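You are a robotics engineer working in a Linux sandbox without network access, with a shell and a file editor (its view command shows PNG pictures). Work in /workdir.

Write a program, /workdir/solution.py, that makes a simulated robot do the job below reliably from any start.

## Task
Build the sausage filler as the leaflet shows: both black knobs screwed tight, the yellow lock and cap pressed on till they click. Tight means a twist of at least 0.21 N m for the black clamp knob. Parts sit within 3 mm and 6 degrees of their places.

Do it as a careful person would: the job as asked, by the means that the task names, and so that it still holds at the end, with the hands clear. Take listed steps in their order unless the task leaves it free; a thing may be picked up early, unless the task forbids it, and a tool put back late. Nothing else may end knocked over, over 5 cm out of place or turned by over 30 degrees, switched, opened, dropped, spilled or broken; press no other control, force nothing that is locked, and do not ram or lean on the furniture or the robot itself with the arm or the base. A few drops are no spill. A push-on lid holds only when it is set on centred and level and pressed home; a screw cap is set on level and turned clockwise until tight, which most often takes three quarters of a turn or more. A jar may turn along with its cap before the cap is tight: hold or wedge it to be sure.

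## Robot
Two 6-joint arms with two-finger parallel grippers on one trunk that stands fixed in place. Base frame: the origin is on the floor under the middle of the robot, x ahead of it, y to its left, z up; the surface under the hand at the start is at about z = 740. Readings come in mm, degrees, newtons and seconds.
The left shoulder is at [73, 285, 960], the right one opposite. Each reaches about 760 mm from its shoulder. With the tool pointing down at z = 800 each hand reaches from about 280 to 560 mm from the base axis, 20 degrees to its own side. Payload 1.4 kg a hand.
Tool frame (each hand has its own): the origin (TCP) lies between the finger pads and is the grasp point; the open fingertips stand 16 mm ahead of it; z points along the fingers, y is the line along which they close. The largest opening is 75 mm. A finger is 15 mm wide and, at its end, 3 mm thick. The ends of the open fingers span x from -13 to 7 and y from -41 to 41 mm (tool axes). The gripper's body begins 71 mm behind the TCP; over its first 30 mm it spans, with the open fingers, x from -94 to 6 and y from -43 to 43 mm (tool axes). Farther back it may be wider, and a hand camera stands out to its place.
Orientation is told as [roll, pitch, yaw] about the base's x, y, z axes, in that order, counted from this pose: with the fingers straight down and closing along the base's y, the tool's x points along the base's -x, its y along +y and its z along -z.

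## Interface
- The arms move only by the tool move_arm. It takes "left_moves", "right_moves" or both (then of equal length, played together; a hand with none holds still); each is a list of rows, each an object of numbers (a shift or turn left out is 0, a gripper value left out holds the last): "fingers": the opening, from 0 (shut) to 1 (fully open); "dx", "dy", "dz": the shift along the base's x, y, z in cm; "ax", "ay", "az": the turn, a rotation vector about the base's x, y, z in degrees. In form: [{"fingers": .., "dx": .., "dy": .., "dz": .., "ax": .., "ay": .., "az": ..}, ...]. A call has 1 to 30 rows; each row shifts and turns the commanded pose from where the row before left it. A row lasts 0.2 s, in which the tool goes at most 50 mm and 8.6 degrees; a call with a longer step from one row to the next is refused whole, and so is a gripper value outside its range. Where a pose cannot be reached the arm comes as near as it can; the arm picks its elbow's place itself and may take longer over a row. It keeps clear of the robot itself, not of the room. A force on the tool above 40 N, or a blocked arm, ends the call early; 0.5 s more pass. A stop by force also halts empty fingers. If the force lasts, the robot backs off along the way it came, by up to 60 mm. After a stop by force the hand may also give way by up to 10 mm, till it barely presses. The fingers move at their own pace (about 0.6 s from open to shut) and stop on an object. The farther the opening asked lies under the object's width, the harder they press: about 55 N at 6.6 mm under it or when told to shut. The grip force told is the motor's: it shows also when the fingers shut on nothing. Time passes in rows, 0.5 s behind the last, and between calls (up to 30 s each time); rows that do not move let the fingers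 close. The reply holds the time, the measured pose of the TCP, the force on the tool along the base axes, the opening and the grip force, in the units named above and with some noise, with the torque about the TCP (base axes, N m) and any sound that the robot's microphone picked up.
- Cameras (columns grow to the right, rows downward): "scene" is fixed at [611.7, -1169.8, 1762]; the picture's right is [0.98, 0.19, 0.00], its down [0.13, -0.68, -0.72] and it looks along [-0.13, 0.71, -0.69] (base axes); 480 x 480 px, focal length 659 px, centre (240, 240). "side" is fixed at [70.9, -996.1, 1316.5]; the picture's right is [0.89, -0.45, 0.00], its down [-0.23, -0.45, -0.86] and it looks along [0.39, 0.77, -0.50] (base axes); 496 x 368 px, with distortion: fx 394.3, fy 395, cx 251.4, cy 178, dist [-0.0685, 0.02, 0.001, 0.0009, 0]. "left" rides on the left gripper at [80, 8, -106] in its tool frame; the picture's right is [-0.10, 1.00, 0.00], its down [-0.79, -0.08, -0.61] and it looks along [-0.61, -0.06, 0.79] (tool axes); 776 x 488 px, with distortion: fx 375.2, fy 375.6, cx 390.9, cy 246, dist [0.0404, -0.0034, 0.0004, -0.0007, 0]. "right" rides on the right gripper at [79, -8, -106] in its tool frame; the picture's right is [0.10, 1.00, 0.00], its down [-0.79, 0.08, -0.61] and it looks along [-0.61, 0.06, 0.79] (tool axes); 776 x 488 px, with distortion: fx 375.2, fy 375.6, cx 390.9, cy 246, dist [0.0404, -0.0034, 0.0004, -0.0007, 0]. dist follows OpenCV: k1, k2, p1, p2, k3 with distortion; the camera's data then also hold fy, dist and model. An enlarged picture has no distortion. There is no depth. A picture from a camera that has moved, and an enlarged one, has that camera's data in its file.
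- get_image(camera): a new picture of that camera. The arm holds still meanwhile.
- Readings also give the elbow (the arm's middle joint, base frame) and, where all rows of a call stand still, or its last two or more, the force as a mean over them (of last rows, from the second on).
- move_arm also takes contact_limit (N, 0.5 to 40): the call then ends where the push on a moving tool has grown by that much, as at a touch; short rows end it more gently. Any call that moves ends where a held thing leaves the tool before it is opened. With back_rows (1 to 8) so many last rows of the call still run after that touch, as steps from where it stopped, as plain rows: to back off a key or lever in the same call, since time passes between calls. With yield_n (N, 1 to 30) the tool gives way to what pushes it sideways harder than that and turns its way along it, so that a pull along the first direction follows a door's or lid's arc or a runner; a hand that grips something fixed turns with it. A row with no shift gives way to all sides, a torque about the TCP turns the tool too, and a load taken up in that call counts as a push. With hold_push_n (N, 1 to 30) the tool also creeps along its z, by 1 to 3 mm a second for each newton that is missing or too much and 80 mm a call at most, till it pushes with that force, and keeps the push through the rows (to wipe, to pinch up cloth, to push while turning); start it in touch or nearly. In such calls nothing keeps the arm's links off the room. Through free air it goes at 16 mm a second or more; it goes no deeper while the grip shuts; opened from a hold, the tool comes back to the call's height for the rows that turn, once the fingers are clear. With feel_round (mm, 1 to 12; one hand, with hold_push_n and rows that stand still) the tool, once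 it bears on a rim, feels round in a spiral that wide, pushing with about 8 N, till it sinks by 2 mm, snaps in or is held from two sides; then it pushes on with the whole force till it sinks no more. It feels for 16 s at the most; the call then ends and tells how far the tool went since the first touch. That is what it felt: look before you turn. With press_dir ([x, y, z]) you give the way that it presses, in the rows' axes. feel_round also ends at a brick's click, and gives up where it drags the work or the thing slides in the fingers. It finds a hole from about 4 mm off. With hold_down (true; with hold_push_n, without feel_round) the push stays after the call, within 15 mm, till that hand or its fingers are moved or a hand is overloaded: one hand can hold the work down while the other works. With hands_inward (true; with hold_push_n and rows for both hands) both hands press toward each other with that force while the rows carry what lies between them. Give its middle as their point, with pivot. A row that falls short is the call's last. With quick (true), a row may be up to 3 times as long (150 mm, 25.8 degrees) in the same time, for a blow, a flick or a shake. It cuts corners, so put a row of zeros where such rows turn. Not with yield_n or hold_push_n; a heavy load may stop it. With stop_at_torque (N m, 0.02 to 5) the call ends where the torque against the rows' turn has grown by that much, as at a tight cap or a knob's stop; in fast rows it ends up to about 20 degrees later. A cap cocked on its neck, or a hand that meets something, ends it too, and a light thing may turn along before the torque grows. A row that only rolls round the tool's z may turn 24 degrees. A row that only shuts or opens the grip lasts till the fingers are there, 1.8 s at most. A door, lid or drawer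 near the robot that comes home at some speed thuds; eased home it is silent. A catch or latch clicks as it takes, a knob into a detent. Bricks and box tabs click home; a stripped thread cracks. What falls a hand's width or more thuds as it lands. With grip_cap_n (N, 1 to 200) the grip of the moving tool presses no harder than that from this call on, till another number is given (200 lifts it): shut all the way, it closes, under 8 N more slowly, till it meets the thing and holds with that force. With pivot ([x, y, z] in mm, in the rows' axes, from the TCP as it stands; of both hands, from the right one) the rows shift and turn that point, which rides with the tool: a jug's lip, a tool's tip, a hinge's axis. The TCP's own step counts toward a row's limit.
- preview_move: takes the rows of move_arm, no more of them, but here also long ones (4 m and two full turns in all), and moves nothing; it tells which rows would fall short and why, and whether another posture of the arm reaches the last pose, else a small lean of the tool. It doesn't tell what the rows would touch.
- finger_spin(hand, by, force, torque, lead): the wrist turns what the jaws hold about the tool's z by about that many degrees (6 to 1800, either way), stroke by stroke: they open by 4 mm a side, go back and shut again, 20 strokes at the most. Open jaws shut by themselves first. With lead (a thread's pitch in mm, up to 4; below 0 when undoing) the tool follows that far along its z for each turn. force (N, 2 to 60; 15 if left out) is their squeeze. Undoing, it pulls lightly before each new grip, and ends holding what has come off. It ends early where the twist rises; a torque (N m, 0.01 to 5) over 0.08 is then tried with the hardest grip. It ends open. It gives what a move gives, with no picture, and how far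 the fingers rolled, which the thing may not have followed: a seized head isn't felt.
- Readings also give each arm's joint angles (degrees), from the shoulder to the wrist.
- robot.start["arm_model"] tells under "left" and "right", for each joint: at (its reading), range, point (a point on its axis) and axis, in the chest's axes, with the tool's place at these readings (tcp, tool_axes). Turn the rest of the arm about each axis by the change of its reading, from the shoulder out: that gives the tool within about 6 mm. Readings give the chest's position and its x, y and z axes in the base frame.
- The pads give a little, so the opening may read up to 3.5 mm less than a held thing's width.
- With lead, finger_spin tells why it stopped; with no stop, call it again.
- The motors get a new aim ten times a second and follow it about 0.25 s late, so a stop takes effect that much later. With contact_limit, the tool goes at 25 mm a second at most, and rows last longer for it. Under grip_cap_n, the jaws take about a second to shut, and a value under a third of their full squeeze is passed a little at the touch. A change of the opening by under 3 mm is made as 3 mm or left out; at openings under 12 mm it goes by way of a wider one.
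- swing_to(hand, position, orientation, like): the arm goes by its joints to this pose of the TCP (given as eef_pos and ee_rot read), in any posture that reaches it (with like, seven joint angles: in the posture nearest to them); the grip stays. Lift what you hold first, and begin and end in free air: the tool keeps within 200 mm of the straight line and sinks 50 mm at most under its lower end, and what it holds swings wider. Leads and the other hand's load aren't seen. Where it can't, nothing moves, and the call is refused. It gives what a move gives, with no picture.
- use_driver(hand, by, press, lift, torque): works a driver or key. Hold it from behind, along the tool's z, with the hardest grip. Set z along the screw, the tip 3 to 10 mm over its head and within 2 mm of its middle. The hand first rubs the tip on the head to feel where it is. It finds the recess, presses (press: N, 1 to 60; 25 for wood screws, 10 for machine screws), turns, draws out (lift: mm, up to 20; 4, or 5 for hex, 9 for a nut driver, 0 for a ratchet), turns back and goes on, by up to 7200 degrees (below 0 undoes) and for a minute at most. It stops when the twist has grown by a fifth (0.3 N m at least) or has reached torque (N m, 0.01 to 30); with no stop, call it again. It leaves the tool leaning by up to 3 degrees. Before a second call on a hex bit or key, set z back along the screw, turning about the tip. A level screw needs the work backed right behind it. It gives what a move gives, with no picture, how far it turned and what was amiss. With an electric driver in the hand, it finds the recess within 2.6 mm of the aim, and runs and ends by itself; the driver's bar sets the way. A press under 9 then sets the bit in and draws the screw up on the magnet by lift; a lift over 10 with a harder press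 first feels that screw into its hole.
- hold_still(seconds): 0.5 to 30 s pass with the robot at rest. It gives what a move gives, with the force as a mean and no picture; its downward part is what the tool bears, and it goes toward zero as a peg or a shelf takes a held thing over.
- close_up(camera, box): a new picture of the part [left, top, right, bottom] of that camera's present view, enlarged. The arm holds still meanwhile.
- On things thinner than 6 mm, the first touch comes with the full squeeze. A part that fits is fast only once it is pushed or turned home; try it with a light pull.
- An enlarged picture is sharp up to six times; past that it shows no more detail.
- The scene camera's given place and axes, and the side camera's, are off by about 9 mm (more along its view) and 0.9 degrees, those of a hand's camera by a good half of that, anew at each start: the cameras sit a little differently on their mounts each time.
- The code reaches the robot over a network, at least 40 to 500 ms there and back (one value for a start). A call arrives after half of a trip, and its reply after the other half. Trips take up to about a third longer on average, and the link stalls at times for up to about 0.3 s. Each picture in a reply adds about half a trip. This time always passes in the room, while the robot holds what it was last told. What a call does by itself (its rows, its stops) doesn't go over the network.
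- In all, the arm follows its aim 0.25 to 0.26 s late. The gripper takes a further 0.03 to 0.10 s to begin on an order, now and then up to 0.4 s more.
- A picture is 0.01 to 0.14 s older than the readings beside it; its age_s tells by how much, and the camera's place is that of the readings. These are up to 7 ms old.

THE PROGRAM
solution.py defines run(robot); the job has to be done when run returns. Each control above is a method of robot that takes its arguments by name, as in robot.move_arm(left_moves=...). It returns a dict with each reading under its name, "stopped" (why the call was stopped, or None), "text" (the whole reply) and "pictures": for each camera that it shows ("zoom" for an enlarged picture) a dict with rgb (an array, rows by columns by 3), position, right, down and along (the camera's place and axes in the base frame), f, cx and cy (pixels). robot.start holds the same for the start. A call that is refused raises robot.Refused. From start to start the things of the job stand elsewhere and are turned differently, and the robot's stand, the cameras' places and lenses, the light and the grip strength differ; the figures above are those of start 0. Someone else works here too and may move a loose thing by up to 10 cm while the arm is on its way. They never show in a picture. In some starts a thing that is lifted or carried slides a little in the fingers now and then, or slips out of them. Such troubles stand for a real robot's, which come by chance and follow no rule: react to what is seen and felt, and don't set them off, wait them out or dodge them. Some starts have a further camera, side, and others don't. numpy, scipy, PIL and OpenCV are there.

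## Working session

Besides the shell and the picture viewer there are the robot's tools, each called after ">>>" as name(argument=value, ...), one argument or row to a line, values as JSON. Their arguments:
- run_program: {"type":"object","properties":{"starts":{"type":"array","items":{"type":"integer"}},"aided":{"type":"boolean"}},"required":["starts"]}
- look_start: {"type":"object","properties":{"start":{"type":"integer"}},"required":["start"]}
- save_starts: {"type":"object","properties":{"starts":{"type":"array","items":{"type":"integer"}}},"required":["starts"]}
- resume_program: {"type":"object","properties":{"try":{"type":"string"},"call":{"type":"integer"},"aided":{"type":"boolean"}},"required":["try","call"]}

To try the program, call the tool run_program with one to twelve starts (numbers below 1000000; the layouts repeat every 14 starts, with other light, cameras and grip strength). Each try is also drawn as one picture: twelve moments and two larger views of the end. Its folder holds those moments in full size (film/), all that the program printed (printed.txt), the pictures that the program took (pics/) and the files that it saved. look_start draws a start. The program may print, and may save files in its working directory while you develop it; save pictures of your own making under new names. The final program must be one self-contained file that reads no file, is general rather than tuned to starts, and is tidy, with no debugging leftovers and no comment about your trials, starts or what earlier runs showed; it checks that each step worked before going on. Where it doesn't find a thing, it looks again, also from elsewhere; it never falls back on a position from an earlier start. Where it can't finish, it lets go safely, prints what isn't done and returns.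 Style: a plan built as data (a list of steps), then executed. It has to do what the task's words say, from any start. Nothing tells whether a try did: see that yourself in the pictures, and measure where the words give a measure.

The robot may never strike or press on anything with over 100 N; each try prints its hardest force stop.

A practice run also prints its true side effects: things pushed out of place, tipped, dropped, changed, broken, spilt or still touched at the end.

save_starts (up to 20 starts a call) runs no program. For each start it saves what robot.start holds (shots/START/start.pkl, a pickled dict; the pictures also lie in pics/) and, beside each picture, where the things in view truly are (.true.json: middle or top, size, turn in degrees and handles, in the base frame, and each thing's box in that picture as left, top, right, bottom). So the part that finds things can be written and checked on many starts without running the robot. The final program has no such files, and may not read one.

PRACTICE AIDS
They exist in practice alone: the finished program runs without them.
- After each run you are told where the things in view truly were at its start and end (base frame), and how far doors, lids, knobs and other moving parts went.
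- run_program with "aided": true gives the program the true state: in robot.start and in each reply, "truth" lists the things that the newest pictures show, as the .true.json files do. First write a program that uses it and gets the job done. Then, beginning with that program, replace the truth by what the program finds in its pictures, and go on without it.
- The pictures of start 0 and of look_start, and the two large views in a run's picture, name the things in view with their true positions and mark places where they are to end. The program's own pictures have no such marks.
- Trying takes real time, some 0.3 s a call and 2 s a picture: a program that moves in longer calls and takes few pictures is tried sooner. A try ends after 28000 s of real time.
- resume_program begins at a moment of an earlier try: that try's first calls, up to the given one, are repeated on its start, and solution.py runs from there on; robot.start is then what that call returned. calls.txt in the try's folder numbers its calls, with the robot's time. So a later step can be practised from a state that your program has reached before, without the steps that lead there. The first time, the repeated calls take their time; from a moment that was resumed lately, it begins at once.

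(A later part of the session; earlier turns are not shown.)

```bash
cd /workdir && ls && wc -l src/*.py && cat build.sh && cat dev/x6.py
```

```text
__pycache__
build.sh
dev
mont.py
pics
runs
shots
solution.py
src
start0
truth.py
    98 src/a_geometry.py
   173 src/b_shapes.py
   245 src/c_parts.py
   242 src/d_vision.py
   229 src/e_arm.py
    95 src/f_calibration.py
    82 src/i_rig.py
   108 src/j_survey.py
   262 src/k_scene.py
   520 src/l_planning.py
   669 src/m_skills.py
    54 src/n_plan.py
  2777 total
#!/bin/bash
# build.sh            -> final program;  build.sh dev/xN.py [try call] -> harness with that experiment
cd /workdir
if [ -z "$1" ]; then cat src/*.py > solution.py; else
  cat src/*.py dev/harness.py $1 > solution.py
  if [ -n "$2" ]; then echo "RESUME = ('$2', $3)" >> solution.py; else echo "RESUME = None" >> solution.py; fi
fi
python3 -m py_compile solution.py && wc -l solution.py
ATTEMPTS = 2
def experiment(b, first):
    steps(b, first)
```

```bash
cd /workdir && cat src/n_plan.py && cat dev/harness.py && cat dev/traces.py
```

```text
# ---------------------------------------------------------------- the plan

@dataclass(eq=False)
class Step:
    """A step of the leaflet: the part, its seat on the base, and the heights over it at which it has to find its way in."""
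    action: str
    kind: Kind = None
    seat: np.ndarray = None
    entries: tuple = ()
    hosts: tuple = ()
    stop: float = 0.0

    def __str__(self):
        return self.action.replace("_", " ") + (f" ({self.kind.name})" if self.kind else "")

    @property
    def release(self):
        return max(self.stop, 2.5)


PLAN = [
    Step("survey"),
    Step("place_base"),
    Step("clear_bench"),
    Step("fit_part", NOZZLE, NOZZLE_SEAT, (44,)),
    Step("fit_part", LOCK, LOCK_SEAT, (7,), stop=2.0),
    Step("press", LOCK, LOCK_SEAT),
    Step("fit_part", RING, shift(z=CUP_FLOOR), (12,), stop=5.5),
    Step("fit_part", BARREL, shift(z=CUP_FLOOR + 4), (8,)),
    Step("fit_part", PISTON, shift(z=CUP_FLOOR + 4), (110,), (BARREL,)),
    Step("fit_part", BRIDGE, shift(z=169.2), (69, 43, 34), (PISTON, PISTON)),
    Step("fit_part", WASHER, shift(ROD_X, 0, 179), (24,)),
    Step("fit_part", WASHER, shift(-ROD_X, 0, 179), (24,)),
    Step("fit_part", KNOB, KNOB_SEATS[0], (20,), stop=8.0),
    Step("tighten", KNOB, KNOB_SEATS[0]),
    Step("fit_part", KNOB, KNOB_SEATS[1], (20,), stop=8.0),
    Step("tighten", KNOB, KNOB_SEATS[1]),
    Step("fit_part", WHEEL, shift(z=212), (26, 16), (PISTON, PISTON)),
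    Step("fit_part", CAP, CAP_SEAT, (12,), (PISTON,), 3.0),
    Step("press", CAP, CAP_SEAT),
    Step("rest"),
]


def run(robot):
    builder = Builder(robot)
    for k, step in enumerate(PLAN):
        if not builder.do(step):
            builder.give_up()
            print("Not done:", ", ".join(map(str, PLAN[k:])))
            return
    print("The sausage filler is built.")


# ================================================================ dev harness
import os, pickle, time, sys, traceback
exec(open('/workdir/dev/pick.py').read())
np.set_printoptions(precision=1, suppress=True, linewidth=200)
LOG = open('log.txt', 'w'); DEPTH = [0]; SPY = [None]
NAMES = {'nozzle': 'filling nozzle', 'yellow lock': 'yellow nozzle lock', 'blue ring': 'blue sealing ring', 'barrel': 'filler barrel',
         'piston': 'piston', 'red bridge': 'red bridge', 'washer': 'nylon washer', 'black knob': 'black clamp knob',
         'hand wheel': 'hand wheel', 'yellow cap': 'yellow spindle cap'}


def log(*a):
    s = SPY[0]
    print('%4d %6.1f %s%s' % (s.n, s.clock, ' ' * DEPTH[0], ' '.join('%.2f' % x if isinstance(x, float) else str(x) for x in a)), file=LOG, flush=True)


class Spy:
    def __init__(self, robot, n):
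        self.Refused = robot.Refused
        self._r, self.start, self.n, self.clock, self.truth, self.replies = robot, robot.start, n, robot.start.get('clock', 0.0), None, open('replies.txt', 'w')

    def watch(self):
        seen = vars(self).setdefault('seen', {})
        for t in self.truth or []:
            old = seen.get(t['name'])
            if old is not None and norm(np.subtract(old, t['centre'])[:2]) > 15 and t['name'] not in ('nylon washer', 'black clamp knob') and max(old[2], t['centre'][2]) - min(old[2], t['centre'][2]) < 3 and abs(old[2] - seen.get('z' + t['name'])) < 3:
                log('MOVED', t['name'], old, t['centre'])
            seen[t['name']] = t['centre']; seen.setdefault('z' + t['name'], t['centre'][2])

    def __getattr__(self, name):
        f = getattr(self._r, name)

        def g(**kw):
            r = f(**kw); self.n += 1; self.clock = r.get('clock', self.clock); self.truth = r.get('truth', self.truth); self.watch()
            if 'left_force' in r:
                opts = {k: v for k, v in kw.items() if 'moves' not in k}
                print(self.n, name, opts, r['text'].split('truth')[0][:1500], file=self.replies, flush=True)
                extra = [l for l in r['text'].split('\n') if l and not l.startswith(('left_', 'right_', 'clock', 'chest', 'truth')) and 'joints allow' not in l and not l.startswith('stops so far')]
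                if r['stopped'] or name != 'move_arm' or set(opts) or extra:
                    log('!', name, opts, ' / '.join(extra)[:400])
            return r
        return g


def true_of(name, near=None):
    c = [t for t in (SPY[0].truth or []) if t['name'] == name]
    return c and min(c, key=lambda t: 0 if near is None else norm(np.array(t['centre']) - near))


def true_base():
    t = true_of('sausage filler base')
    return t and shift(*t['centre'][:2], TABLE) @ turn('z', t['yaw']) @ shift(0, 5)


def tell(self, part):
    """estimate against truth, absolute and relative to the base"""
    t, b = true_of(NAMES[part.kind.name], part.middle), true_base()
    if not t: return 'no truth'
    s = 'err %s' % (part.middle - t['centre'])
    if b is not None and len(b):
        s += ' on base est %s true %s' % (carry(inverse(self.scene.base.at), part.middle), carry(inverse(b), t['centre']))
    return s + ' tilt %.1f/%s yaw %.1f/%.1f' % (lean(part.at), t.get('tilt'), bearing(part.at[:, 0]), t['yaw'])


def rel(self, part):
    t, b = true_of(NAMES[part.kind.name], part.middle), true_base()
    if not t or not len(b): return 'no truth'
    e = carry(inverse(self.scene.base.at), part.middle); u = carry(inverse(b), t['centre'])
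    return 'true %s relerr %s base %s tilt %.1f/%s yaw %.1f/%.0f' % (u, e - u, between(b, self.scene.base.at)[[0, 1, 2, 5]], lean(part.at), t.get('tilt'), bearing((inverse(self.scene.base.at) @ part.at)[:, 0]), wrap(t['yaw'] - bearing(b[:, 0])))


def snap(tag, view, bodies, others=()):
    cv2.imwrite('ov/%04d_%s.jpg' % (SPY[0].n, tag), drawn_on(view, bodies, others))


def drawn_on(view, bodies, others):
    im = np.clip((np.exp(view.tone) - 25) * 1.2, 0, 255).astype(np.uint8)
    for b in bodies:
        t = Trace(view, b, (*bodies, *others))
        for u, v in t.project()[1] if len(t.contours) else ():
            cv2.circle(im, (int(u * 16), int(v * 16)), 16, (0, 255, 0), -1, cv2.LINE_AA, 4)
    os.makedirs('ov', exist_ok=True)
    return im[::-1, ::-1, ::-1]


def brief(x):
    if isinstance(x, Arm): return x.name
    if isinstance(x, Part): return x.kind.name
    if isinstance(x, Step): return '%s %s' % (x.action, x.kind and x.kind.name)
    if isinstance(x, Move): return 'Move(%s tilt %.0f->%.0f cost %.1f%s)' % (x.arm.name, 180 - lean(x.source @ x.grip.tool), 180 - lean(x.goal @ x.grip.tool), x.cost, ' rough' * x.grip.rough)
    if isinstance(x, np.ndarray): return str(x[:3, 3]) if x.shape == (4, 4) else str(x) if x.size < 8 else '.'
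    if isinstance(x, (list, dict, Grip)): return '.'
    return '%.2f' % x if isinstance(x, float) else str(x)[:60]


def trace(name, after=None, quiet=False):
    if not hasattr(Builder, name): return
    f = getattr(Builder, name)

    def g(self, *a, **k):
        head = ' '.join([name, *map(brief, a), *('%s=%s' % (n, brief(v)) for n, v in k.items())])
        if not quiet: log(head)
        DEPTH[0] += 1
        try: r = f(self, *a, **k)
        finally: DEPTH[0] -= 1
        try: more = after(self, *a) if after else ''
        except Exception as e: more = 'TRACE ' + repr(e)
        if quiet or after: log(head if quiet else '=' + name, '->', brief(r), more)
        return r
    setattr(Builder, name, g)


_fit = fit
LAST = {}


def fit(views, bodies, others=(), reaches=(3, 1.5, 0.7)):
    r = _fit(views, bodies, others, reaches); LAST['fit'] = (views, bodies, others, r); return r


_refit = refit


def refit(views, body, others, *a, **k):
    r = _refit(views, body, others, *a, **k); LAST['fit'] = (views, [body], others, [r]); return r


def shown(tag):
    views, bodies, others, r = LAST['fit']; snap(tag, views[-1], bodies, others); return 'sup %.2f/%d' % r[0]


def state(arm): return 'q %s F %s' % (arm.joints.round(), arm.force.round())
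def moved(self, arm, tool, *_): return 'miss %s F %s' % (between(arm.tool, tool), arm.force.round())


def base_err(self):
    b = true_base()
    return 'base err %s' % between(b, self.scene.base.at) if b is not None and len(b) else ''


_learn = Arm.learn
LAG = open('lag.txt', 'w')


def learn(self):
    print(SPY[0].n, self.side, 0 if self.held is None else self.held.kind.weight, *np.r_[self.reading, self.aim - self.reading, self.push, self.driven, (self.lag_terms(self.joints, self.driven) * self.lag).sum(-1), self.moved].round(3), file=LAG, flush=True)
    _learn(self)


Arm.learn = learn
_aims = Arm.aims


def aims(self, path, force=(0, 0, 0)):
    self.moved = path[-1] - self.joints
    return _aims(self, path, force)


Arm.aims = aims
exec(open('/workdir/dev/traces.py').read())


def checkpoint(b, k):
    dump(dict(arms=b.arms, rest={n: v for n, v in vars(b).items() if n not in ('rig', 'arms', 'views', 'troubles')}, k=k), 'state_%d.pkl' % SPY[0].n)
    log('#### checkpoint before step', k, 'cpu %.0f' % time.process_time())


def run(robot):
    first = 0
    spy = SPY[0] = Spy(robot, RESUME[1] if RESUME else 0)
    if RESUME:
        D = undump('/workdir/runs/%s/state_%d.pkl' % RESUME); b = Builder.__new__(Builder); b.rig = Rig.__new__(Rig)
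        b.rig.robot, b.rig.clicked = spy, False; b.arms = b.rig.arms = D['arms']; b.watcher = None; b.troubles = Setback, robot.Refused, ValueError, cv2.error; vars(b).update(D['rest']); first = D['k']
        for a in b.arms:
            a.astray = getattr(a, 'astray', True)
            if not hasattr(a, 'lag'): a.lag, a.doubt = np.c_[PLAY, np.tile((0.055, -0.02, 0), (6, 1))], np.tile(np.diag([0.15, 0.025, 0.025, 0.15]) ** 2, (6, 1, 1))
    else:
        b = Builder(spy)
    try:
        experiment(b, first)
    except Exception as e:
        log('CRASH', traceback.format_exc()[-900:]); print('CRASH', repr(e)[:200]); checkpoint(b, LAST.get('k', first))
    print('calls', spy.n, 'clock %.0f cpu %.0f' % (spy.clock, time.process_time()))


def steps(b, first, last=99):
    for k in range(first, min(len(PLAN), last)):
        LAST['k'] = k
        if not b.do(PLAN[k]):
            log('#### FAILED', str(PLAN[k])); _print('FAILED', PLAN[k]); checkpoint(b, k); return False
        checkpoint(b, k + 1)
    return True


_print = print


def print(*a, **k):
    if a and str(a[0]).startswith('Setback'):
        tb = traceback.extract_tb(sys.exc_info()[2]); log('!!!!', a[0], ' < '.join(f.name for f in tb[::-1] if f.name != 'g'))
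        _print(SPY[0].n, a[0][9:70])
    else: _print(*a, **k)
for n in ('do','survey','fetch','park','lay_down','insert','fit_part','press','tighten','place_base','back_out'): trace(n)
trace('drive', lambda s, arm, *a: state(arm), True)
trace('glide', moved, True)
trace('settle', moved, True)
trace('take', lambda s, part, move: 'opening %.1f' % move.arm.opening)
trace('sight', lambda s, arm, part, *a: shown('sight') + ' ' + tell(s, part), True)
trace('sight_held', lambda s, arm, *a: shown('held') + ' open %.1f ' % arm.opening + tell(s, arm.held).split(' on base')[0] + ' tilt %.1f' % lean(arm.held.at), True)
def shown4(tag):
    views, bodies, others, r = LAST['fit']
    ims = [cv2.resize(drawn_on(v, bodies, others), (776, 488)) for v in views]; ims += [ims[0] * 0] * (4 - len(ims))
    cv2.imwrite('ov/%04d_%s.jpg' % (SPY[0].n, tag), np.vstack([np.hstack(ims[:2]), np.hstack(ims[2:])]))
    return 'sup ' + ' '.join('%.2f/%d' % x for x in r)
trace('compare', lambda s, arm, part, *a: shown4('cmp') + ' ' + rel(s, part), True)
trace('let_go', None, True)
trace('engage', lambda s, arm, seat, *a: 'offset %s' % s.offset(arm.held, seat))
trace('lower', lambda s, arm, seat, *a: 'offset %s' % s.offset(arm.held, seat))
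trace('sight_work', lambda s, arm, *a: shown('work') + ' ' + base_err(s), True)
trace('wring', lambda s, arm, *a: 'Tz %.2f' % arm.torque[2], True)
trace('pull', lambda s, *a: base_err(s))
trace('overlook', lambda s, *a: base_err(s), True)
def scene_report(s, *a):
    S = s.scene
    return base_err(s) + ' at %s yaw %.0f lacks %s' % (S.base.at[:2, 3], bearing(S.base.at[:, 0]), [k.name for k in KINDS if S.lacks(k)])
trace('look_round', scene_report)
trace('watch', lambda s, *a: brief(s.watcher), True)
_follow = Rig.follow
def follow(self, paths, pace=35.0, *a, **k):
    r = _follow(self, paths, pace, *a, **k)
    for arm, p in paths.items():
        if pace == 2 and len(p) == 2: log('dip', 'miss', between(arm.tool, arm.tools(p[-1])), 'dq', (arm.joints - p[0]).round(2).tolist(), 'F', arm.force.round())
    return r
Rig.follow = follow
trace('sidle', lambda s, arm, seat, *a: 'offset %s' % s.offset(arm.held, seat))
trace('sits_well', lambda s, part, step, seat: 'offset %s' % s.offset(part, seat), True)
```

```bash
cd /workdir && cat src/m_skills.py
```

```text
# ---------------------------------------------------------------- looking closely

def refit(views, body, others, reach, guesses=(), level=False):
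    """Corrects a body's pose, or one of some further guesses at it, that may be off by the reach.

    Gives the support of its edges, and their number.
    """
    view, tries = views[-1], []
    for guess in (body.at, *guesses):
        start = Body(body.shape, guess)
        ray = (start.middle - view.eye) / norm(start.middle - view.eye)
        for step in [np.zeros(3), *slide(view, start, others, reach)[:3]]:
            step = step - level * ray * step[2] * ray[2] / max(ray[2] ** 2, 0.3)
            trial = Body(body.shape, shift(*step) @ guess, body.slack)
            support, count = fit(views, [trial], others, (3, 1.5, 0.7, 0.5))[0]
            tries.append((support * count / (count + 12) - 0.006 * norm((trial.at - body.at)[:3, 3]), support, count, trial.at))
    _, support, count, body.at = max(tries, key=lambda item: item[0])
    return support, count


def borne_out(support, count):
    """Whether so much support of so many edges is more than chance would give."""
    return support > 0.33 + 12 / (count + 18)


def nearest_turn(kind, at, wanted):
    """Of the poses that look like this one, the one that is turned most like the wanted one."""
    if kind.symmetry is ROUND:
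        return at @ turn("z", bearing((inverse(at) @ wanted)[:, 0]))
    return min(at @ kind.symmetry, key=lambda other: norm(between(other, wanted)[3:]))


def grips_well(arm, grip):
    return abs(arm.opening - grip.width + 1.5) < 4


def box(body, margin):
    return carry(body.at, around(body.shape.middle, (body.shape.high - body.shape.low) / 2 + margin))


# ---------------------------------------------------------------- the work

ATTEMPTS = 6
# The flange's way into its slot: x, y and height from the slot's mouth, its roll, and the force on it.
SIDLE = ((6, -2.8, 6, 8, None), (6, -2.8, -3, 8, (0, 0, -0.5)), (6, 1, -3, 8, (0, 2, -1)), (-5, 1, -5, 8, (-4, 1.5, -1)),
         (-3, 0.5, -11, 5, (-2.5, 0.5, -1.5)), (0, 0, -16, 0, (0, 0, -0.5)))


class Builder:
    """Does the steps of the plan."""

    def __init__(self, robot):
        self.rig, self.scene, self.watcher, self.move = Rig(robot), None, None, None
        self.arms, self.troubled = self.rig.arms, False
        self.troubles = Setback, robot.Refused, ValueError, cv2.error

    def do(self, step):
        """Does a step; after a setback it backs out, looks round and tries again. Tells whether it is done."""
        for attempt in range(ATTEMPTS):
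            try:
                self.troubled = attempt > 0
                if self.troubled:
                    self.back_out()
                    self.look_round()
                getattr(self, step.action)(step)
                return True
            except self.troubles as setback:
                print(f"Setback: {setback}.")
        return False

    def back_out(self):
        """Lifts both hands clear, puts back what they hold and brings them to rest."""
        for arm in self.arms:
            move = self.move if arm.held else None
            if move and not grips_well(arm, move.grip):
                arm.held = None
            self.rig.follow({arm: np.array([arm.joints] * 2)}, free=False)
            if not arm.held and arm.opening > 4:
                self.rig.fingers(arm, freed(move.grip) if move else arm.opening + 8)
            self.rise(arm, 130 if arm.held else np.clip(TABLE + 290 - arm.tool[2, 3], 0, 60))
        if any(arm.held for arm in self.arms):
            self.move.grip.cost += 1
            self.lay_down(replace(self.move, goal=self.move.source))
        self.rest()

    def rest(self, step=None):
        """Brings both hands up and away from the work."""
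        arm = self.rig.other(self.watcher or self.arms[0])
        if self.scene:
            self.travel(arm, rest_posture(arm))

    def give_up(self):
        """Puts down what the hands hold and brings them clear, as far as that can be done."""
        for _ in range(3):
            with contextlib.suppress(*self.troubles):
                return self.back_out()

    # ---- getting about

    def drive(self, arm, goal):
        """Brings an arm to these joint angles round all that is in its way. Tells whether there is such a way."""
        for margin, pace in ((16, 26 if arm.held else 34), (4, 14)):
            way = route(arm, goal, [*self.scene.obstacles(arm.held), Limb(self.rig.other(arm))], margin)
            if way and not self.rig.follow({arm: joined(*way)}, pace):
                raise Setback(f"the {arm.name} hand was stopped on its way")
            if way:
                if arm.astray:
                    self.rig.regain(arm)
                return True
        return False

    def travel(self, arm, goal):
        """Brings an arm to these joint angles, the other one out of its way first."""
        other, self.watcher = self.rig.other(arm), None
        for mover, target in ((other, rest_posture(other)), (arm, goal)):
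            if np.abs(mover.joints - target).max() > (5 if mover is other else 0.5) and not self.drive(mover, target):
                raise Setback(f"there is no free way for the {mover.name} hand")

    def spread(self, arm, gap):
        """Sets the gap of the empty fingers, after drawing back if they lack the room."""
        if abs(gap - arm.opening) > 3:
            if min(clearance(arm, arm.joints, opening, self.scene.obstacles())[0]
                   for opening in np.linspace(arm.opening, gap, 8)) < 8:
                self.travel(arm, rest_posture(arm))
            self.rig.fingers(arm, gap)

    def glide(self, arm, tool, pace=10.0, **options):
        """Moves the tool along a straight line. Tells whether the move ran to its end."""
        path = straight(arm, arm.tool, tool)
        if headroom(path).min() < -1.5:
            raise Setback(f"the {arm.name} hand cannot reach there")
        return self.rig.follow({arm: path}, pace, **options)

    def rise(self, arm, height, pace=10.0):
        """Lifts the tool straight up, as far as the arm allows."""
        path = arm.solve(np.array([shift(z=z) @ arm.tool for z in spaced(0, height, 5)]))
        path = path[np.minimum.accumulate(headroom(path)) > min(headroom(path[0]) - 0.5, 1)]
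        return len(path) < 2 or self.rig.follow({arm: path}, pace, free=False)

    def settle(self, arm, tool, point, tolerance, tries=6, free=True):
        """Corrects the joints' stick and slip till a point of the tool would meet its goal by the shoulder's lift alone.

        The wrist, whose steps are the finest, stands in for the other joints where it can.
        """
        for _ in range(tries):
            rates, wanted = arm.rates(arm.joints, point), arm.solve(tool) - arm.joints
            if not np.isfinite(wanted).all():
                raise Setback(f"the {arm.name} hand cannot reach there")
            for idle in ([0, 2, 5], [0, 2], [0], [2], []):
                moves = wanted.copy()
                moves[idle] = 0
                moves[[1, 3, 4]] += np.linalg.solve(rates[[1, 3, 4]].T, (wanted - moves) @ rates)
                twist = between(arm.tools(arm.joints + moves), tool)[3:]
                if norm(twist[:2]) < 1.2 and abs(twist[2]) < 0.8:
                    break
            moves[1] *= abs(moves[1] * rates[1, 2]) > 1.8
            if not moves[[0, 1, 2, 5]].any() and norm(moves @ rates) < tolerance:
                return
            if not self.rig.follow({arm: arm.joints + [0 * moves, moves]}, 5, free=free) or norm(arm.force) > 25:
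                raise Setback(f"the {arm.name} hand meets something")

    def dipped(self, arm, joints, point, depth):
        """The joints after the shoulder alone has lowered a point of the tool by that much."""
        return joints - (0, depth / arm.rates(joints, point)[1, 2], 0, 0, 0, 0)

    # ---- seeing

    def survey(self, step):
        """Learns the arms' errors and finds all things."""
        for arm in self.arms:
            if arm.opening < WIDEST - 3:
                self.rig.fingers(arm, WIDEST)
        measure_cameras(self.rig)
        shots = sweep(self.rig)
        scene = Scene(calibrate_on_base(self.rig, spot_base(shots)[:2, 3]))
        scene.take_in(shots)
        self.scene = scene

    def look_round(self):
        """Finds the base and the loose parts anew."""
        scene = self.scene
        if scene:
            for arm in self.arms:
                self.spread(arm, 0)
            top = max(body.skin[:, 2].max() for body in (scene.base, *scene.parts))
            shots = sweep(self.rig, CHANCE.uniform(-10, 10), top + 47)
            scene.move_base(spot_base(shots, scene.work().shape))
            scene.take_in(shots)

    def overlook(self, arm):
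        """Finds the base anew from above, near where it is taken to be."""
        middle = carry(self.scene.base.at, (0, 0, 50))
        choices = vantages(arm, middle, (280, 450), (-15, 35))
        choices = choices[arm.tools(choices)[:, 2, 3] > 1000]
        for goal in choices[np.argsort(strain(arm, choices))[:30:10]]:
            self.travel(arm, goal)
            view = self.rig.look(arm)
            support, camera = sight_base(view, middle[:2])
            if support > 0.7:
                return self.scene.move_base(levelled(view.camera.at @ inverse(camera)))
        raise Setback("the base is not where it was")

    def sight(self, arm, part, views, reach):
        """Adds a close view of a lying part and corrects its pose. Tells whether it is there."""
        views.append(self.rig.look(arm, box(part, reach)))
        ray, guesses = (part.middle - views[-1].eye) / norm(part.middle - views[-1].eye), []
        if len(views) == 1:
            guesses += [part.at @ turn("z", spin) for spin in (22, 45, 67) if part.kind is PISTON]
            guesses += [shift(*away * ray[:2]) @ part.at for away in (-14, -7, 7, 14) if ray[2] > -0.6]
        seen, others = Body(part.shape, part.at, (4, 4, 2, 0.06, 0.06, 8)), self.scene.bodies(part)
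        support, count = refit(views, seen, others, reach, guesses, True)
        if part.kind is WASHER and on_map(self.scene.wood, seen.skin).any():
            tipped = Body(part.shape, seen.at, (3, 3, 1.5, 5, 5, 1))
            leaning_poses = [shift(*seen.at[:2, 3], TABLE + 4.2) @ spin @ turn("x", 21) for spin in spins(8)]
            better = refit(views, tipped, others, 5, leaning_poses, True)
            if better[0] > support + 0.05 and lean(tipped.at) > 8:
                (support, count), seen, part.stance = better, tipped, tipped.at
        found = borne_out(support, count)
        if found:
            part.at = nearest_turn(part.kind, seen.at, part.at)
        return found

    def sight_held(self, arm, reach, view=None):
        """Corrects the held part's pose in the fingers. Tells whether it was made out."""
        view, back = copy.copy(view or self.rig.look(arm, box(arm.held, reach))), inverse(arm.tool)
        view.camera = Body(None, arm.mount)
        others = [Body(body.shape, back @ body.at) for body in (*arm.hand(), *self.scene.bodies(arm.held))]
        seen = Body(arm.held.shape, arm.grip, (1.5, 0.5, 1.5, 1, 3, 1))
        guesses = [shift(z=10) @ turn("y", swing) @ shift(z=-10) @ arm.grip for swing in (-5, 5)]
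        found = borne_out(*refit([view], seen, others, reach, guesses))
        if found:
            arm.hold(arm.held, arm.tool @ seen.at)
        return found

    def sight_work(self, arm, reach=10):
        """Corrects the pose of the base and all that is built on it. Tells whether it was made out."""
        work = self.scene.work()
        support, count = refit([self.rig.look(arm)], work, [*arm.hand(), *self.scene.loose], reach)
        if support > 0.55 and count > 100:
            self.scene.move_base(work.at)
        return support > 0.55 and count > 100

    def watch(self, arm, spot, sink):
        """Brings the other hand's camera to where it sees this hand's work, if there is such a place."""
        watcher = self.rig.other(arm)
        self.spread(watcher, 0)
        for post in watch_posts(watcher, arm, self.scene, carry(self.scene.base.at, spot), sink)[:4]:
            if self.drive(watcher, post):
                self.watcher = watcher
                return

    def compare(self, arm, part, spot, host=None):
        """Looks at the work and at a part by it, most closely round a spot, and corrects both poses.

        A host is a built-in part whose seat is corrected too. Tells whether all was made out.
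        """
        scene, rig = self.scene, self.rig
        close = around(carry(scene.base.at, spot), np.array([1, 1, 0.5]) * min(part.shape.reach + 8, 50))
        views = [rig.look(arm), rig.look(arm, close)]
        if part is arm.held:
            self.sight_held(arm, 4, views[part.shape.reach < 50])
        work, seen = scene.work(part), Body(part.shape, part.at, (1, 1, 1, 1, 1, 1) if part is arm.held else (3, 3, 3, 3, 3, 4))
        others = [*arm.hand(), *(body for body in scene.loose if body is not part)]
        moved = copy.copy(work)
        support, count = refit(views[:1], moved, [seen, *others], 10)
        work.at = moved.at if support > 0.62 and count > 100 else work.at
        camera, step = Body(None, np.eye(4)), np.zeros(3)
        if self.watcher:
            far = [rig.look(self.watcher, np.vstack([box(scene.base, 0), box(part, 0)])), rig.look(self.watcher, close)]
            moved = Body(work.shape, work.at, (5, 5, 5, 0.4, 0.4, 0.7))
            refit(far[:1], moved, [seen, *others], 16)
            camera = far[0].camera = far[1].camera = Body(None, work.at @ inverse(moved.at) @ far[0].camera.at)
            moved = Body(part.shape, seen.at, (2, 2, 2, 1, 1, 1))
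            refit(far, moved, [work, *others], 9)
            views, step, camera.slack = views + far, moved.middle - seen.middle, (5, 5, 5, 0.4, 0.4, 0.4)
        starts, tries = (work.at, camera.at, seen.at), []
        for share in (0, 1) if norm(step) > 1 else (0,):
            work.at, camera.at = (shift(*(share - 1) * step) @ at for at in starts[:2])
            seen.at = shift(*share * step) @ starts[2]
            supports = fit(views, [work, seen], others, (3, 1.5, 0.8, 0.5))
            tries.append((supports[0][0] + supports[1][0], supports, work.at, seen.at, camera.at))
        _, supports, work.at, seen.at, camera.at = max(tries, key=lambda item: item[0])
        if not all(borne_out(*support) for support in supports):
            return False
        if host:
            work.shape, moved = scene.work(host).shape, Body(host.shape, work.at @ host.seat, (0.5, 0.5, 0.3, 0.3, 0.3, 2))
            if borne_out(*fit(views, [work, seen, moved], others, (2, 1, 0.5))[2]):
                host.seat = inverse(work.at) @ moved.at
        scene.move_base(work.at)
        if part is arm.held:
            arm.hold(part, seen.at)
        else:
            part.at = nearest_turn(part.kind, seen.at, part.at)
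        return True
< truncated lines 297-389 >
...art)
                     for part in scene.lying(step.kind)]
            return min(moves, key=lambda item: item[0].cost if item[0] else np.inf)

        self.uncover(step.kind)
        for _ in range(6):
            stage = staged(step, scene.base.at)
            move, part = easiest()
            if move and self.take(part, move):
                return move
            if not move:
                move, part = easiest(*scene.loose)
                others = [other for other in scene.loose if other is not part]
                blockers, needed = in_the_way(move, stage.rise, others) if move else ([], False)
                for blocker in blockers:
                    self.park(blocker, needed)
                if not blockers:
                    self.park(part, step=step)
        raise Setback(f"the {step.kind.name} cannot be taken")

    # ---- making room for the work

    def place_base(self, step):
        """Draws the base by its rods to where the hands can do all steps well, loose parts out of its way first."""
        scene, needs = self.scene, bench_needs()
        for _ in range(5):
            hitches = ((draw, plan_hitch(self.arms, draw, scene.obstacles(scene.base, *draw.in_the_way)))
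                       for draw in plan_draws(self.arms, scene, needs))
            draw = next((draw for draw, hitch in hitches if hitch), None)
            if draw is None:
                break
            scene.planned = draw.goal
            for part in draw.in_the_way:
                self.park(part, draw.swept)
            for part in crowded(self.arms, scene, scene.loose, draw.goal, 12):
                with contextlib.suppress(Stuck):
                    self.park(part, draw.swept)
            hitch = plan_hitch(self.arms, draw, scene.obstacles(scene.base))
            if hitch:
                self.pull(*hitch, draw)
        scene.planned = None

    def clear_bench(self, step):
        """Moves away the loose parts that the growing filler would shut in."""
        for part in crowded(self.arms, self.scene, self.scene.loose, self.scene.base.at, 4):
            with contextlib.suppress(Stuck):
                self.park(part)

    def pull(self, arm, tools, draw):
        """Holds a rod and leads it across the table, with more force where the hand stays behind."""
        self.spread(arm, 34)
        self.travel(arm, arm.solve(tools[0]))
        self.glide(arm, tools[1], 8)
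        self.rig.fingers(arm, 0)
        if abs(arm.opening - 2 * ROD_RADIUS + 1) > 3.5:
            raise Setback("the fingers missed the rod")
        way, force = (tools[-2] - tools[1])[:3, 3] / norm((tools[-2] - tools[1])[:3, 3]), 8.0
        for tool in (*tools[2:-1], *[tools[-2]] * 4):
            if (tools[-2] - arm.tool)[:3, 3] @ way < 4 or not self.glide(arm, tool, 7, free=False, force=force * way):
                break
            force = np.clip(force + 0.25 * (tool - arm.tool)[:3, 3] @ way, 0, 20)
        self.glide(arm, arm.tool, free=False)
        self.rig.fingers(arm, 34)
        self.scene.move_base(shift(*(arm.tool - tools[-2])[:2, 3]) @ draw.poses[-1])
        self.glide(arm, arm.tool @ inverse(tools[-2]) @ tools[-1], 8)
        self.rise(arm, 120, 20)
        self.overlook(arm)

    # ---- fitting

    def tool_for(self, arm, seat, height):
        return self.scene.base.at @ shift(z=height) @ seat @ inverse(arm.grip)

    def offset(self, part, seat):
        """Where a part is from its seat, in the base's axes."""
        return between(seat, inverse(self.scene.base.at) @ part.at)

    def hover(self, arm, seat, entry, tolerance, free):
        """Holds a part just over an opening, such that the shoulder alone would lower it in."""
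        mouth, point = arm.solve(self.tool_for(arm, seat, entry - 0.5)), arm.grip[:3, 3]
        self.settle(arm, arm.tools(self.dipped(arm, mouth, point, -4)), point, tolerance, 5 if free else 2, free)

    def dip(self, arm, seat, height):
        """Brings the held part to that height by the shoulder alone; the other joints stay stuck where they are."""
        goal = self.dipped(arm, arm.joints, arm.grip[:3, 3], self.offset(arm.held, seat)[2] - height)
        self.rig.follow({arm: np.array([arm.joints, goal])}, 2, free=False)

    def sidle(self, arm, seat, entry, attempt):
        """Sets a corner of the nozzle's flange between the slot's lips, and slides it along the back wall till it drops in.

        Tells whether the hand has the room for that, from one side or the other.
        """
        axes, obstacles = self.scene.base.at[:3, :3], self.scene.obstacles(arm.held)
        first = np.sign((arm.shoulder - arm.held.middle) @ axes[:, 0]) * (-1) ** attempt
        for side in (first, -first):
            tools = [self.tool_for(arm, shift(side * x, y) @ seat @ turn("z", side * roll), entry + z) for x, y, z, roll, _ in SIDLE]
            joints = arm.solve(np.array(tools))
            if headroom(joints).min() > 1 and clearance(arm, joints, arm.opening, obstacles).min() > -4:
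                self.glide(arm, tools[0], 4)
                self.settle(arm, tools[0], arm.grip[:3, 3], 1.0)
                for tool, (*_, push) in zip(tools[1:], SIDLE[1:]):
                    self.glide(arm, tool, 2, free=False, force=axes @ np.multiply(push, (side, 1, 1)))
                return True
        return False

    def engage(self, arm, seat, entry, depth, host, free):
        """Sets the held part into an opening that begins at the entry's height; tries anew where it lands on the rim.

        Gives the seat, moved to where the host has the opening.
        """
        part, spot, aim = arm.held, seat[:3, 3] + entry * UP, seat
        for attempt in range(14):
            self.hover(arm, aim, entry, 2.0, free)
            if not self.compare(arm, part, spot, host) and not self.compare(arm, part, spot):
                raise Setback(f"the {part.kind.name} cannot be made out over the base")
            change = host.seat @ inverse(host.place) if host else np.eye(4)
            aim = nudged(seat, (*(carry(change, spot) - spot)[:2], 0, 0, 0, bearing(change[:, 0]) * (part.kind is WHEEL)))
            if part.kind is not NOZZLE or not self.sidle(arm, aim, entry, attempt):
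                self.hover(arm, shift(*CHANCE.normal(0, min(0.12 * attempt, 0.7), 2)) @ aim, entry, 0.6, free)
                self.dip(arm, aim, depth)
                if depth + 1.5 < self.offset(part, aim)[2] < entry - 1.5:
                    self.dip(arm, aim, depth)
            offset = self.offset(part, aim)
            if offset[2] < max(entry - 3.5, depth + 1.5) and norm(offset[:2]) < 4:
                return aim
            self.dip(arm, aim, entry + 5)
        raise Setback(f"the {part.kind.name} does not go in")

    def lower(self, arm, seat, height):
        """Slides the engaged part down to that height, a short way at a time. Tells whether it got near."""
        push, offset = 0, self.offset(arm.held, seat)
        while offset[2] > height + 2 and push < 10:
            aside, before = self.scene.base.at[:3, :2] @ offset[:2], offset[2]
            self.glide(arm, shift(*aside / 2) @ self.tool_for(arm, seat, max(height, before - 14)), 5,
                       free=False, force=-push * UP)
            offset = self.offset(arm.held, seat)
            push += 3 * (offset[2] > before - 4)
        return offset[2] < height + 6

    def insert(self, arm, step, seat):
        """Lowers the held part from over its seat onto it. Tells whether it got there."""
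        self.compare(arm, arm.held, seat[:3, 3] + step.entries[0] * UP)
        self.glide(arm, self.tool_for(arm, seat, step.entries[0] + 4), 4)
        for entry, after, host in zip(step.entries, (*step.entries[1:], None), (*step.hosts, None, None)):
            floor = after + 3 if after else step.stop
            host = next((part for part in self.scene.built if part.kind is host), None)
            aim = self.engage(arm, seat, entry, max(entry - 6, floor), host, entry == step.entries[0])
            if not self.lower(arm, aim, floor):
                return False
        return True

    def sits_well(self, part, step, seat):
        """Whether a part lies on its seat, or as far over it as a later push or turn will take it."""
        offset = self.offset(part, seat)
        return norm(offset[:2]) < 2.8 and -3 < offset[2] < step.stop + 3 and norm(offset[3:5]) < 5.5

    def left_at_work(self, step):
        """Looks whether a part that is missed, or was last seen there, lies at the step's seat. Gives it and a move for it."""
        scene, stage = self.scene, staged(step, self.scene.base.at)
        near = [part for part in scene.lying(step.kind) if part.middle[2] > TABLE + 25 and scene.base.gaps(part.skin).min() < 60]
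        if not self.troubled or not near and not scene.lacks(step.kind):
            return None
        scene.parts = [part for part in scene.parts if part not in near]
        part = Part(step.kind, stage.seat)
        move = plan_move(self.arms, part, stage.seat, stage.rise, *[scene.obstacles()] * 2)
        if not move:
            return None
        arm, part.at = move.arm, move.goal
        self.spread(arm, freed(move.grip))
        self.travel(arm, arm.solve(shift(z=30) @ move.goal @ move.grip.tool))
        self.watch(arm, step.seat[:3, 3] + step.entries[0] * UP, stage.rise)
        if self.inspect(arm, part, [*(other.at for other in near), move.goal, shift(z=-step.release) @ move.goal]):
            view = self.rig.look(arm)
            if judge(view, hue_mask(view, part.kind.hue), part.kind, part.at, [*arm.hand(), *scene.bodies()], 2.5)[0] > 0.4:
                scene.parts.append(part)
                return part, move
        return None

    def bring(self, step):
        """Fetches a part and holds it over its seat. Gives it and its move."""
        move = self.fetch(step)
        arm, self.rig.clicked = move.arm, False
        self.travel(arm, arm.solve(shift(z=step.entries[0] + 14 - step.release) @ move.goal @ inverse(arm.grip)))
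        self.sight_held(arm, 8)
        self.watch(arm, step.seat[:3, 3] + step.entries[0] * UP, step.entries[0] + 14)
        return arm.held, move

    def fit_part(self, step):
        """Sets a part on its seat; takes it out again as long as it does not sit well."""
        part, move = self.left_at_work(step) or self.bring(step)
        arm, top = move.arm, step.entries[0] + 14
        seat = nearest_turn(step.kind, step.seat, inverse(self.scene.base.at) @ move.goal)
        for _ in range(4):
            if arm.held and not self.insert(arm, step, seat):
                self.rise(arm, top - self.offset(part, seat)[2], 6)
                continue
            if arm.held:
                self.let_go(arm, move.grip, 30)
                if not self.inspect(arm, part, [part.at, self.scene.base.at @ seat]):
                    raise Setback(f"the {part.kind.name} is not to be seen on its seat")
            if self.sits_well(part, step, seat):
                part.place, part.seat = seat, inverse(self.scene.base.at) @ part.at
                return
            self.grasp(arm, part, replace(move.grip, skew=None), top - self.offset(part, seat)[2])
        raise Setback(f"the {part.kind.name} does not sit well")

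    def inspect(self, arm, part, guesses):
        """Finds a part that was let go at the work, at one of these poses. Tells whether it was made out."""
        for part.at in guesses[::-1]:
            spot = carry(inverse(self.scene.base.at) @ part.at, part.shape.middle)
            if self.compare(arm, part, spot + part.shape.middle[2] * (part.kind is not NOZZLE) * UP):
                return True
        return False

    # ---- pressing and screwing

    def come_over(self, arm, tool, gap, height):
        """Brings the empty hand to that height over a pose at the work. Gives that pose as the hand then sees it."""
        on_base = inverse(self.scene.base.at) @ tool
        self.spread(arm, gap)
        self.travel(arm, arm.solve(shift(z=height) @ tool))
        if not self.sight_work(arm):
            raise Setback("the base is not where it was")
        return self.scene.base.at @ on_base

    def press(self, step):
        """Presses a part home with the shut fingertips, harder and harder till it clicks."""
        part = self.scene.part_on(step.seat)
        arm, tool = plan_press(self.arms, part, self.scene.obstacles(part))
        tool = self.come_over(arm, tool, 0, 15)
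        self.settle(arm, shift(z=5) @ tool, np.array([0, 0, 16.0]), 1.0)
        self.glide(arm, shift(z=-1) @ tool, 2, free=False)
        home = shift(z=-self.offset(part, part.place)[2]) @ tool
        for force in (8, 15, 22, 29, 36, 44):
            if self.rig.clicked or not self.glide(arm, home, 2, rest=4, free=False, force=-force * UP):
                break
        self.glide(arm, arm.tool, rest=5, free=False)
        self.rise(arm, 25)
        if not self.rig.clicked:
            raise Setback(f"the {part.kind.name} has not clicked")
        part.seat = part.place

    def tighten(self, step):
        """Screws a knob down stroke by stroke till the twist shows that it is tight."""
        scene, rig, knob = self.scene, self.rig, self.scene.part_on(step.seat)
        arm, tools = plan_strokes(self.arms, scene.base.at @ knob.place, scene.obstacles(knob))
        middle = len(tools) // 2
        tools = self.come_over(arm, tools[middle], 46, 26) @ inverse(tools[middle]) @ tools
        self.glide(arm, tools[middle], 6)

        def swing_to(last):
            first = np.argmin([norm(between(arm.tool, tool)) for tool in tools])
            passed = np.linspace(first, last, abs(last - first) + 1).astype(int)
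            rig.follow({arm: np.vstack([arm.joints, arm.solve(tools[passed])])}, 35)

        for _ in range(9 * 72 // len(tools)):
            swing_to(0)
            self.settle(arm, tools[0], np.array([0, 0, 10.0]), 1.5, 3)
            rig.fingers(arm, 0)
            if abs(arm.opening - 28.5) > 4:
                raise Setback("the fingers missed the knob")
            stopped = not rig.follow({arm: arm.solve(tools)}, 30, free=False, force=-1.5 * UP, stop_at_torque=0.2)
            tight = stopped and self.wring(arm, scene.base.at @ knob.place)
            self.glide(arm, arm.tool, free=False)
            rig.fingers(arm, 44)
            if tight:
                swing_to(middle)
                self.rise(arm, 26)
                knob.seat = knob.place
                return
        raise Setback("the knob does not get tight")

    def wring(self, arm, axis):
        """Turns on a little about an upright axis. Tells whether the twist rose to that of a tight knob."""
        start, twists = inverse(axis) @ arm.tool, []
        for angle in np.arange(2, 15, 2):
            self.rig.send({arm: arm.aims(arm.solve([axis @ turn("z", -angle) @ start]))}, 3)
            twists.append(arm.torque[2])
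            if min(twists[-2:]) > 0.42:
                break
        return np.sort(twists)[-2:].mean() > 0.33
```

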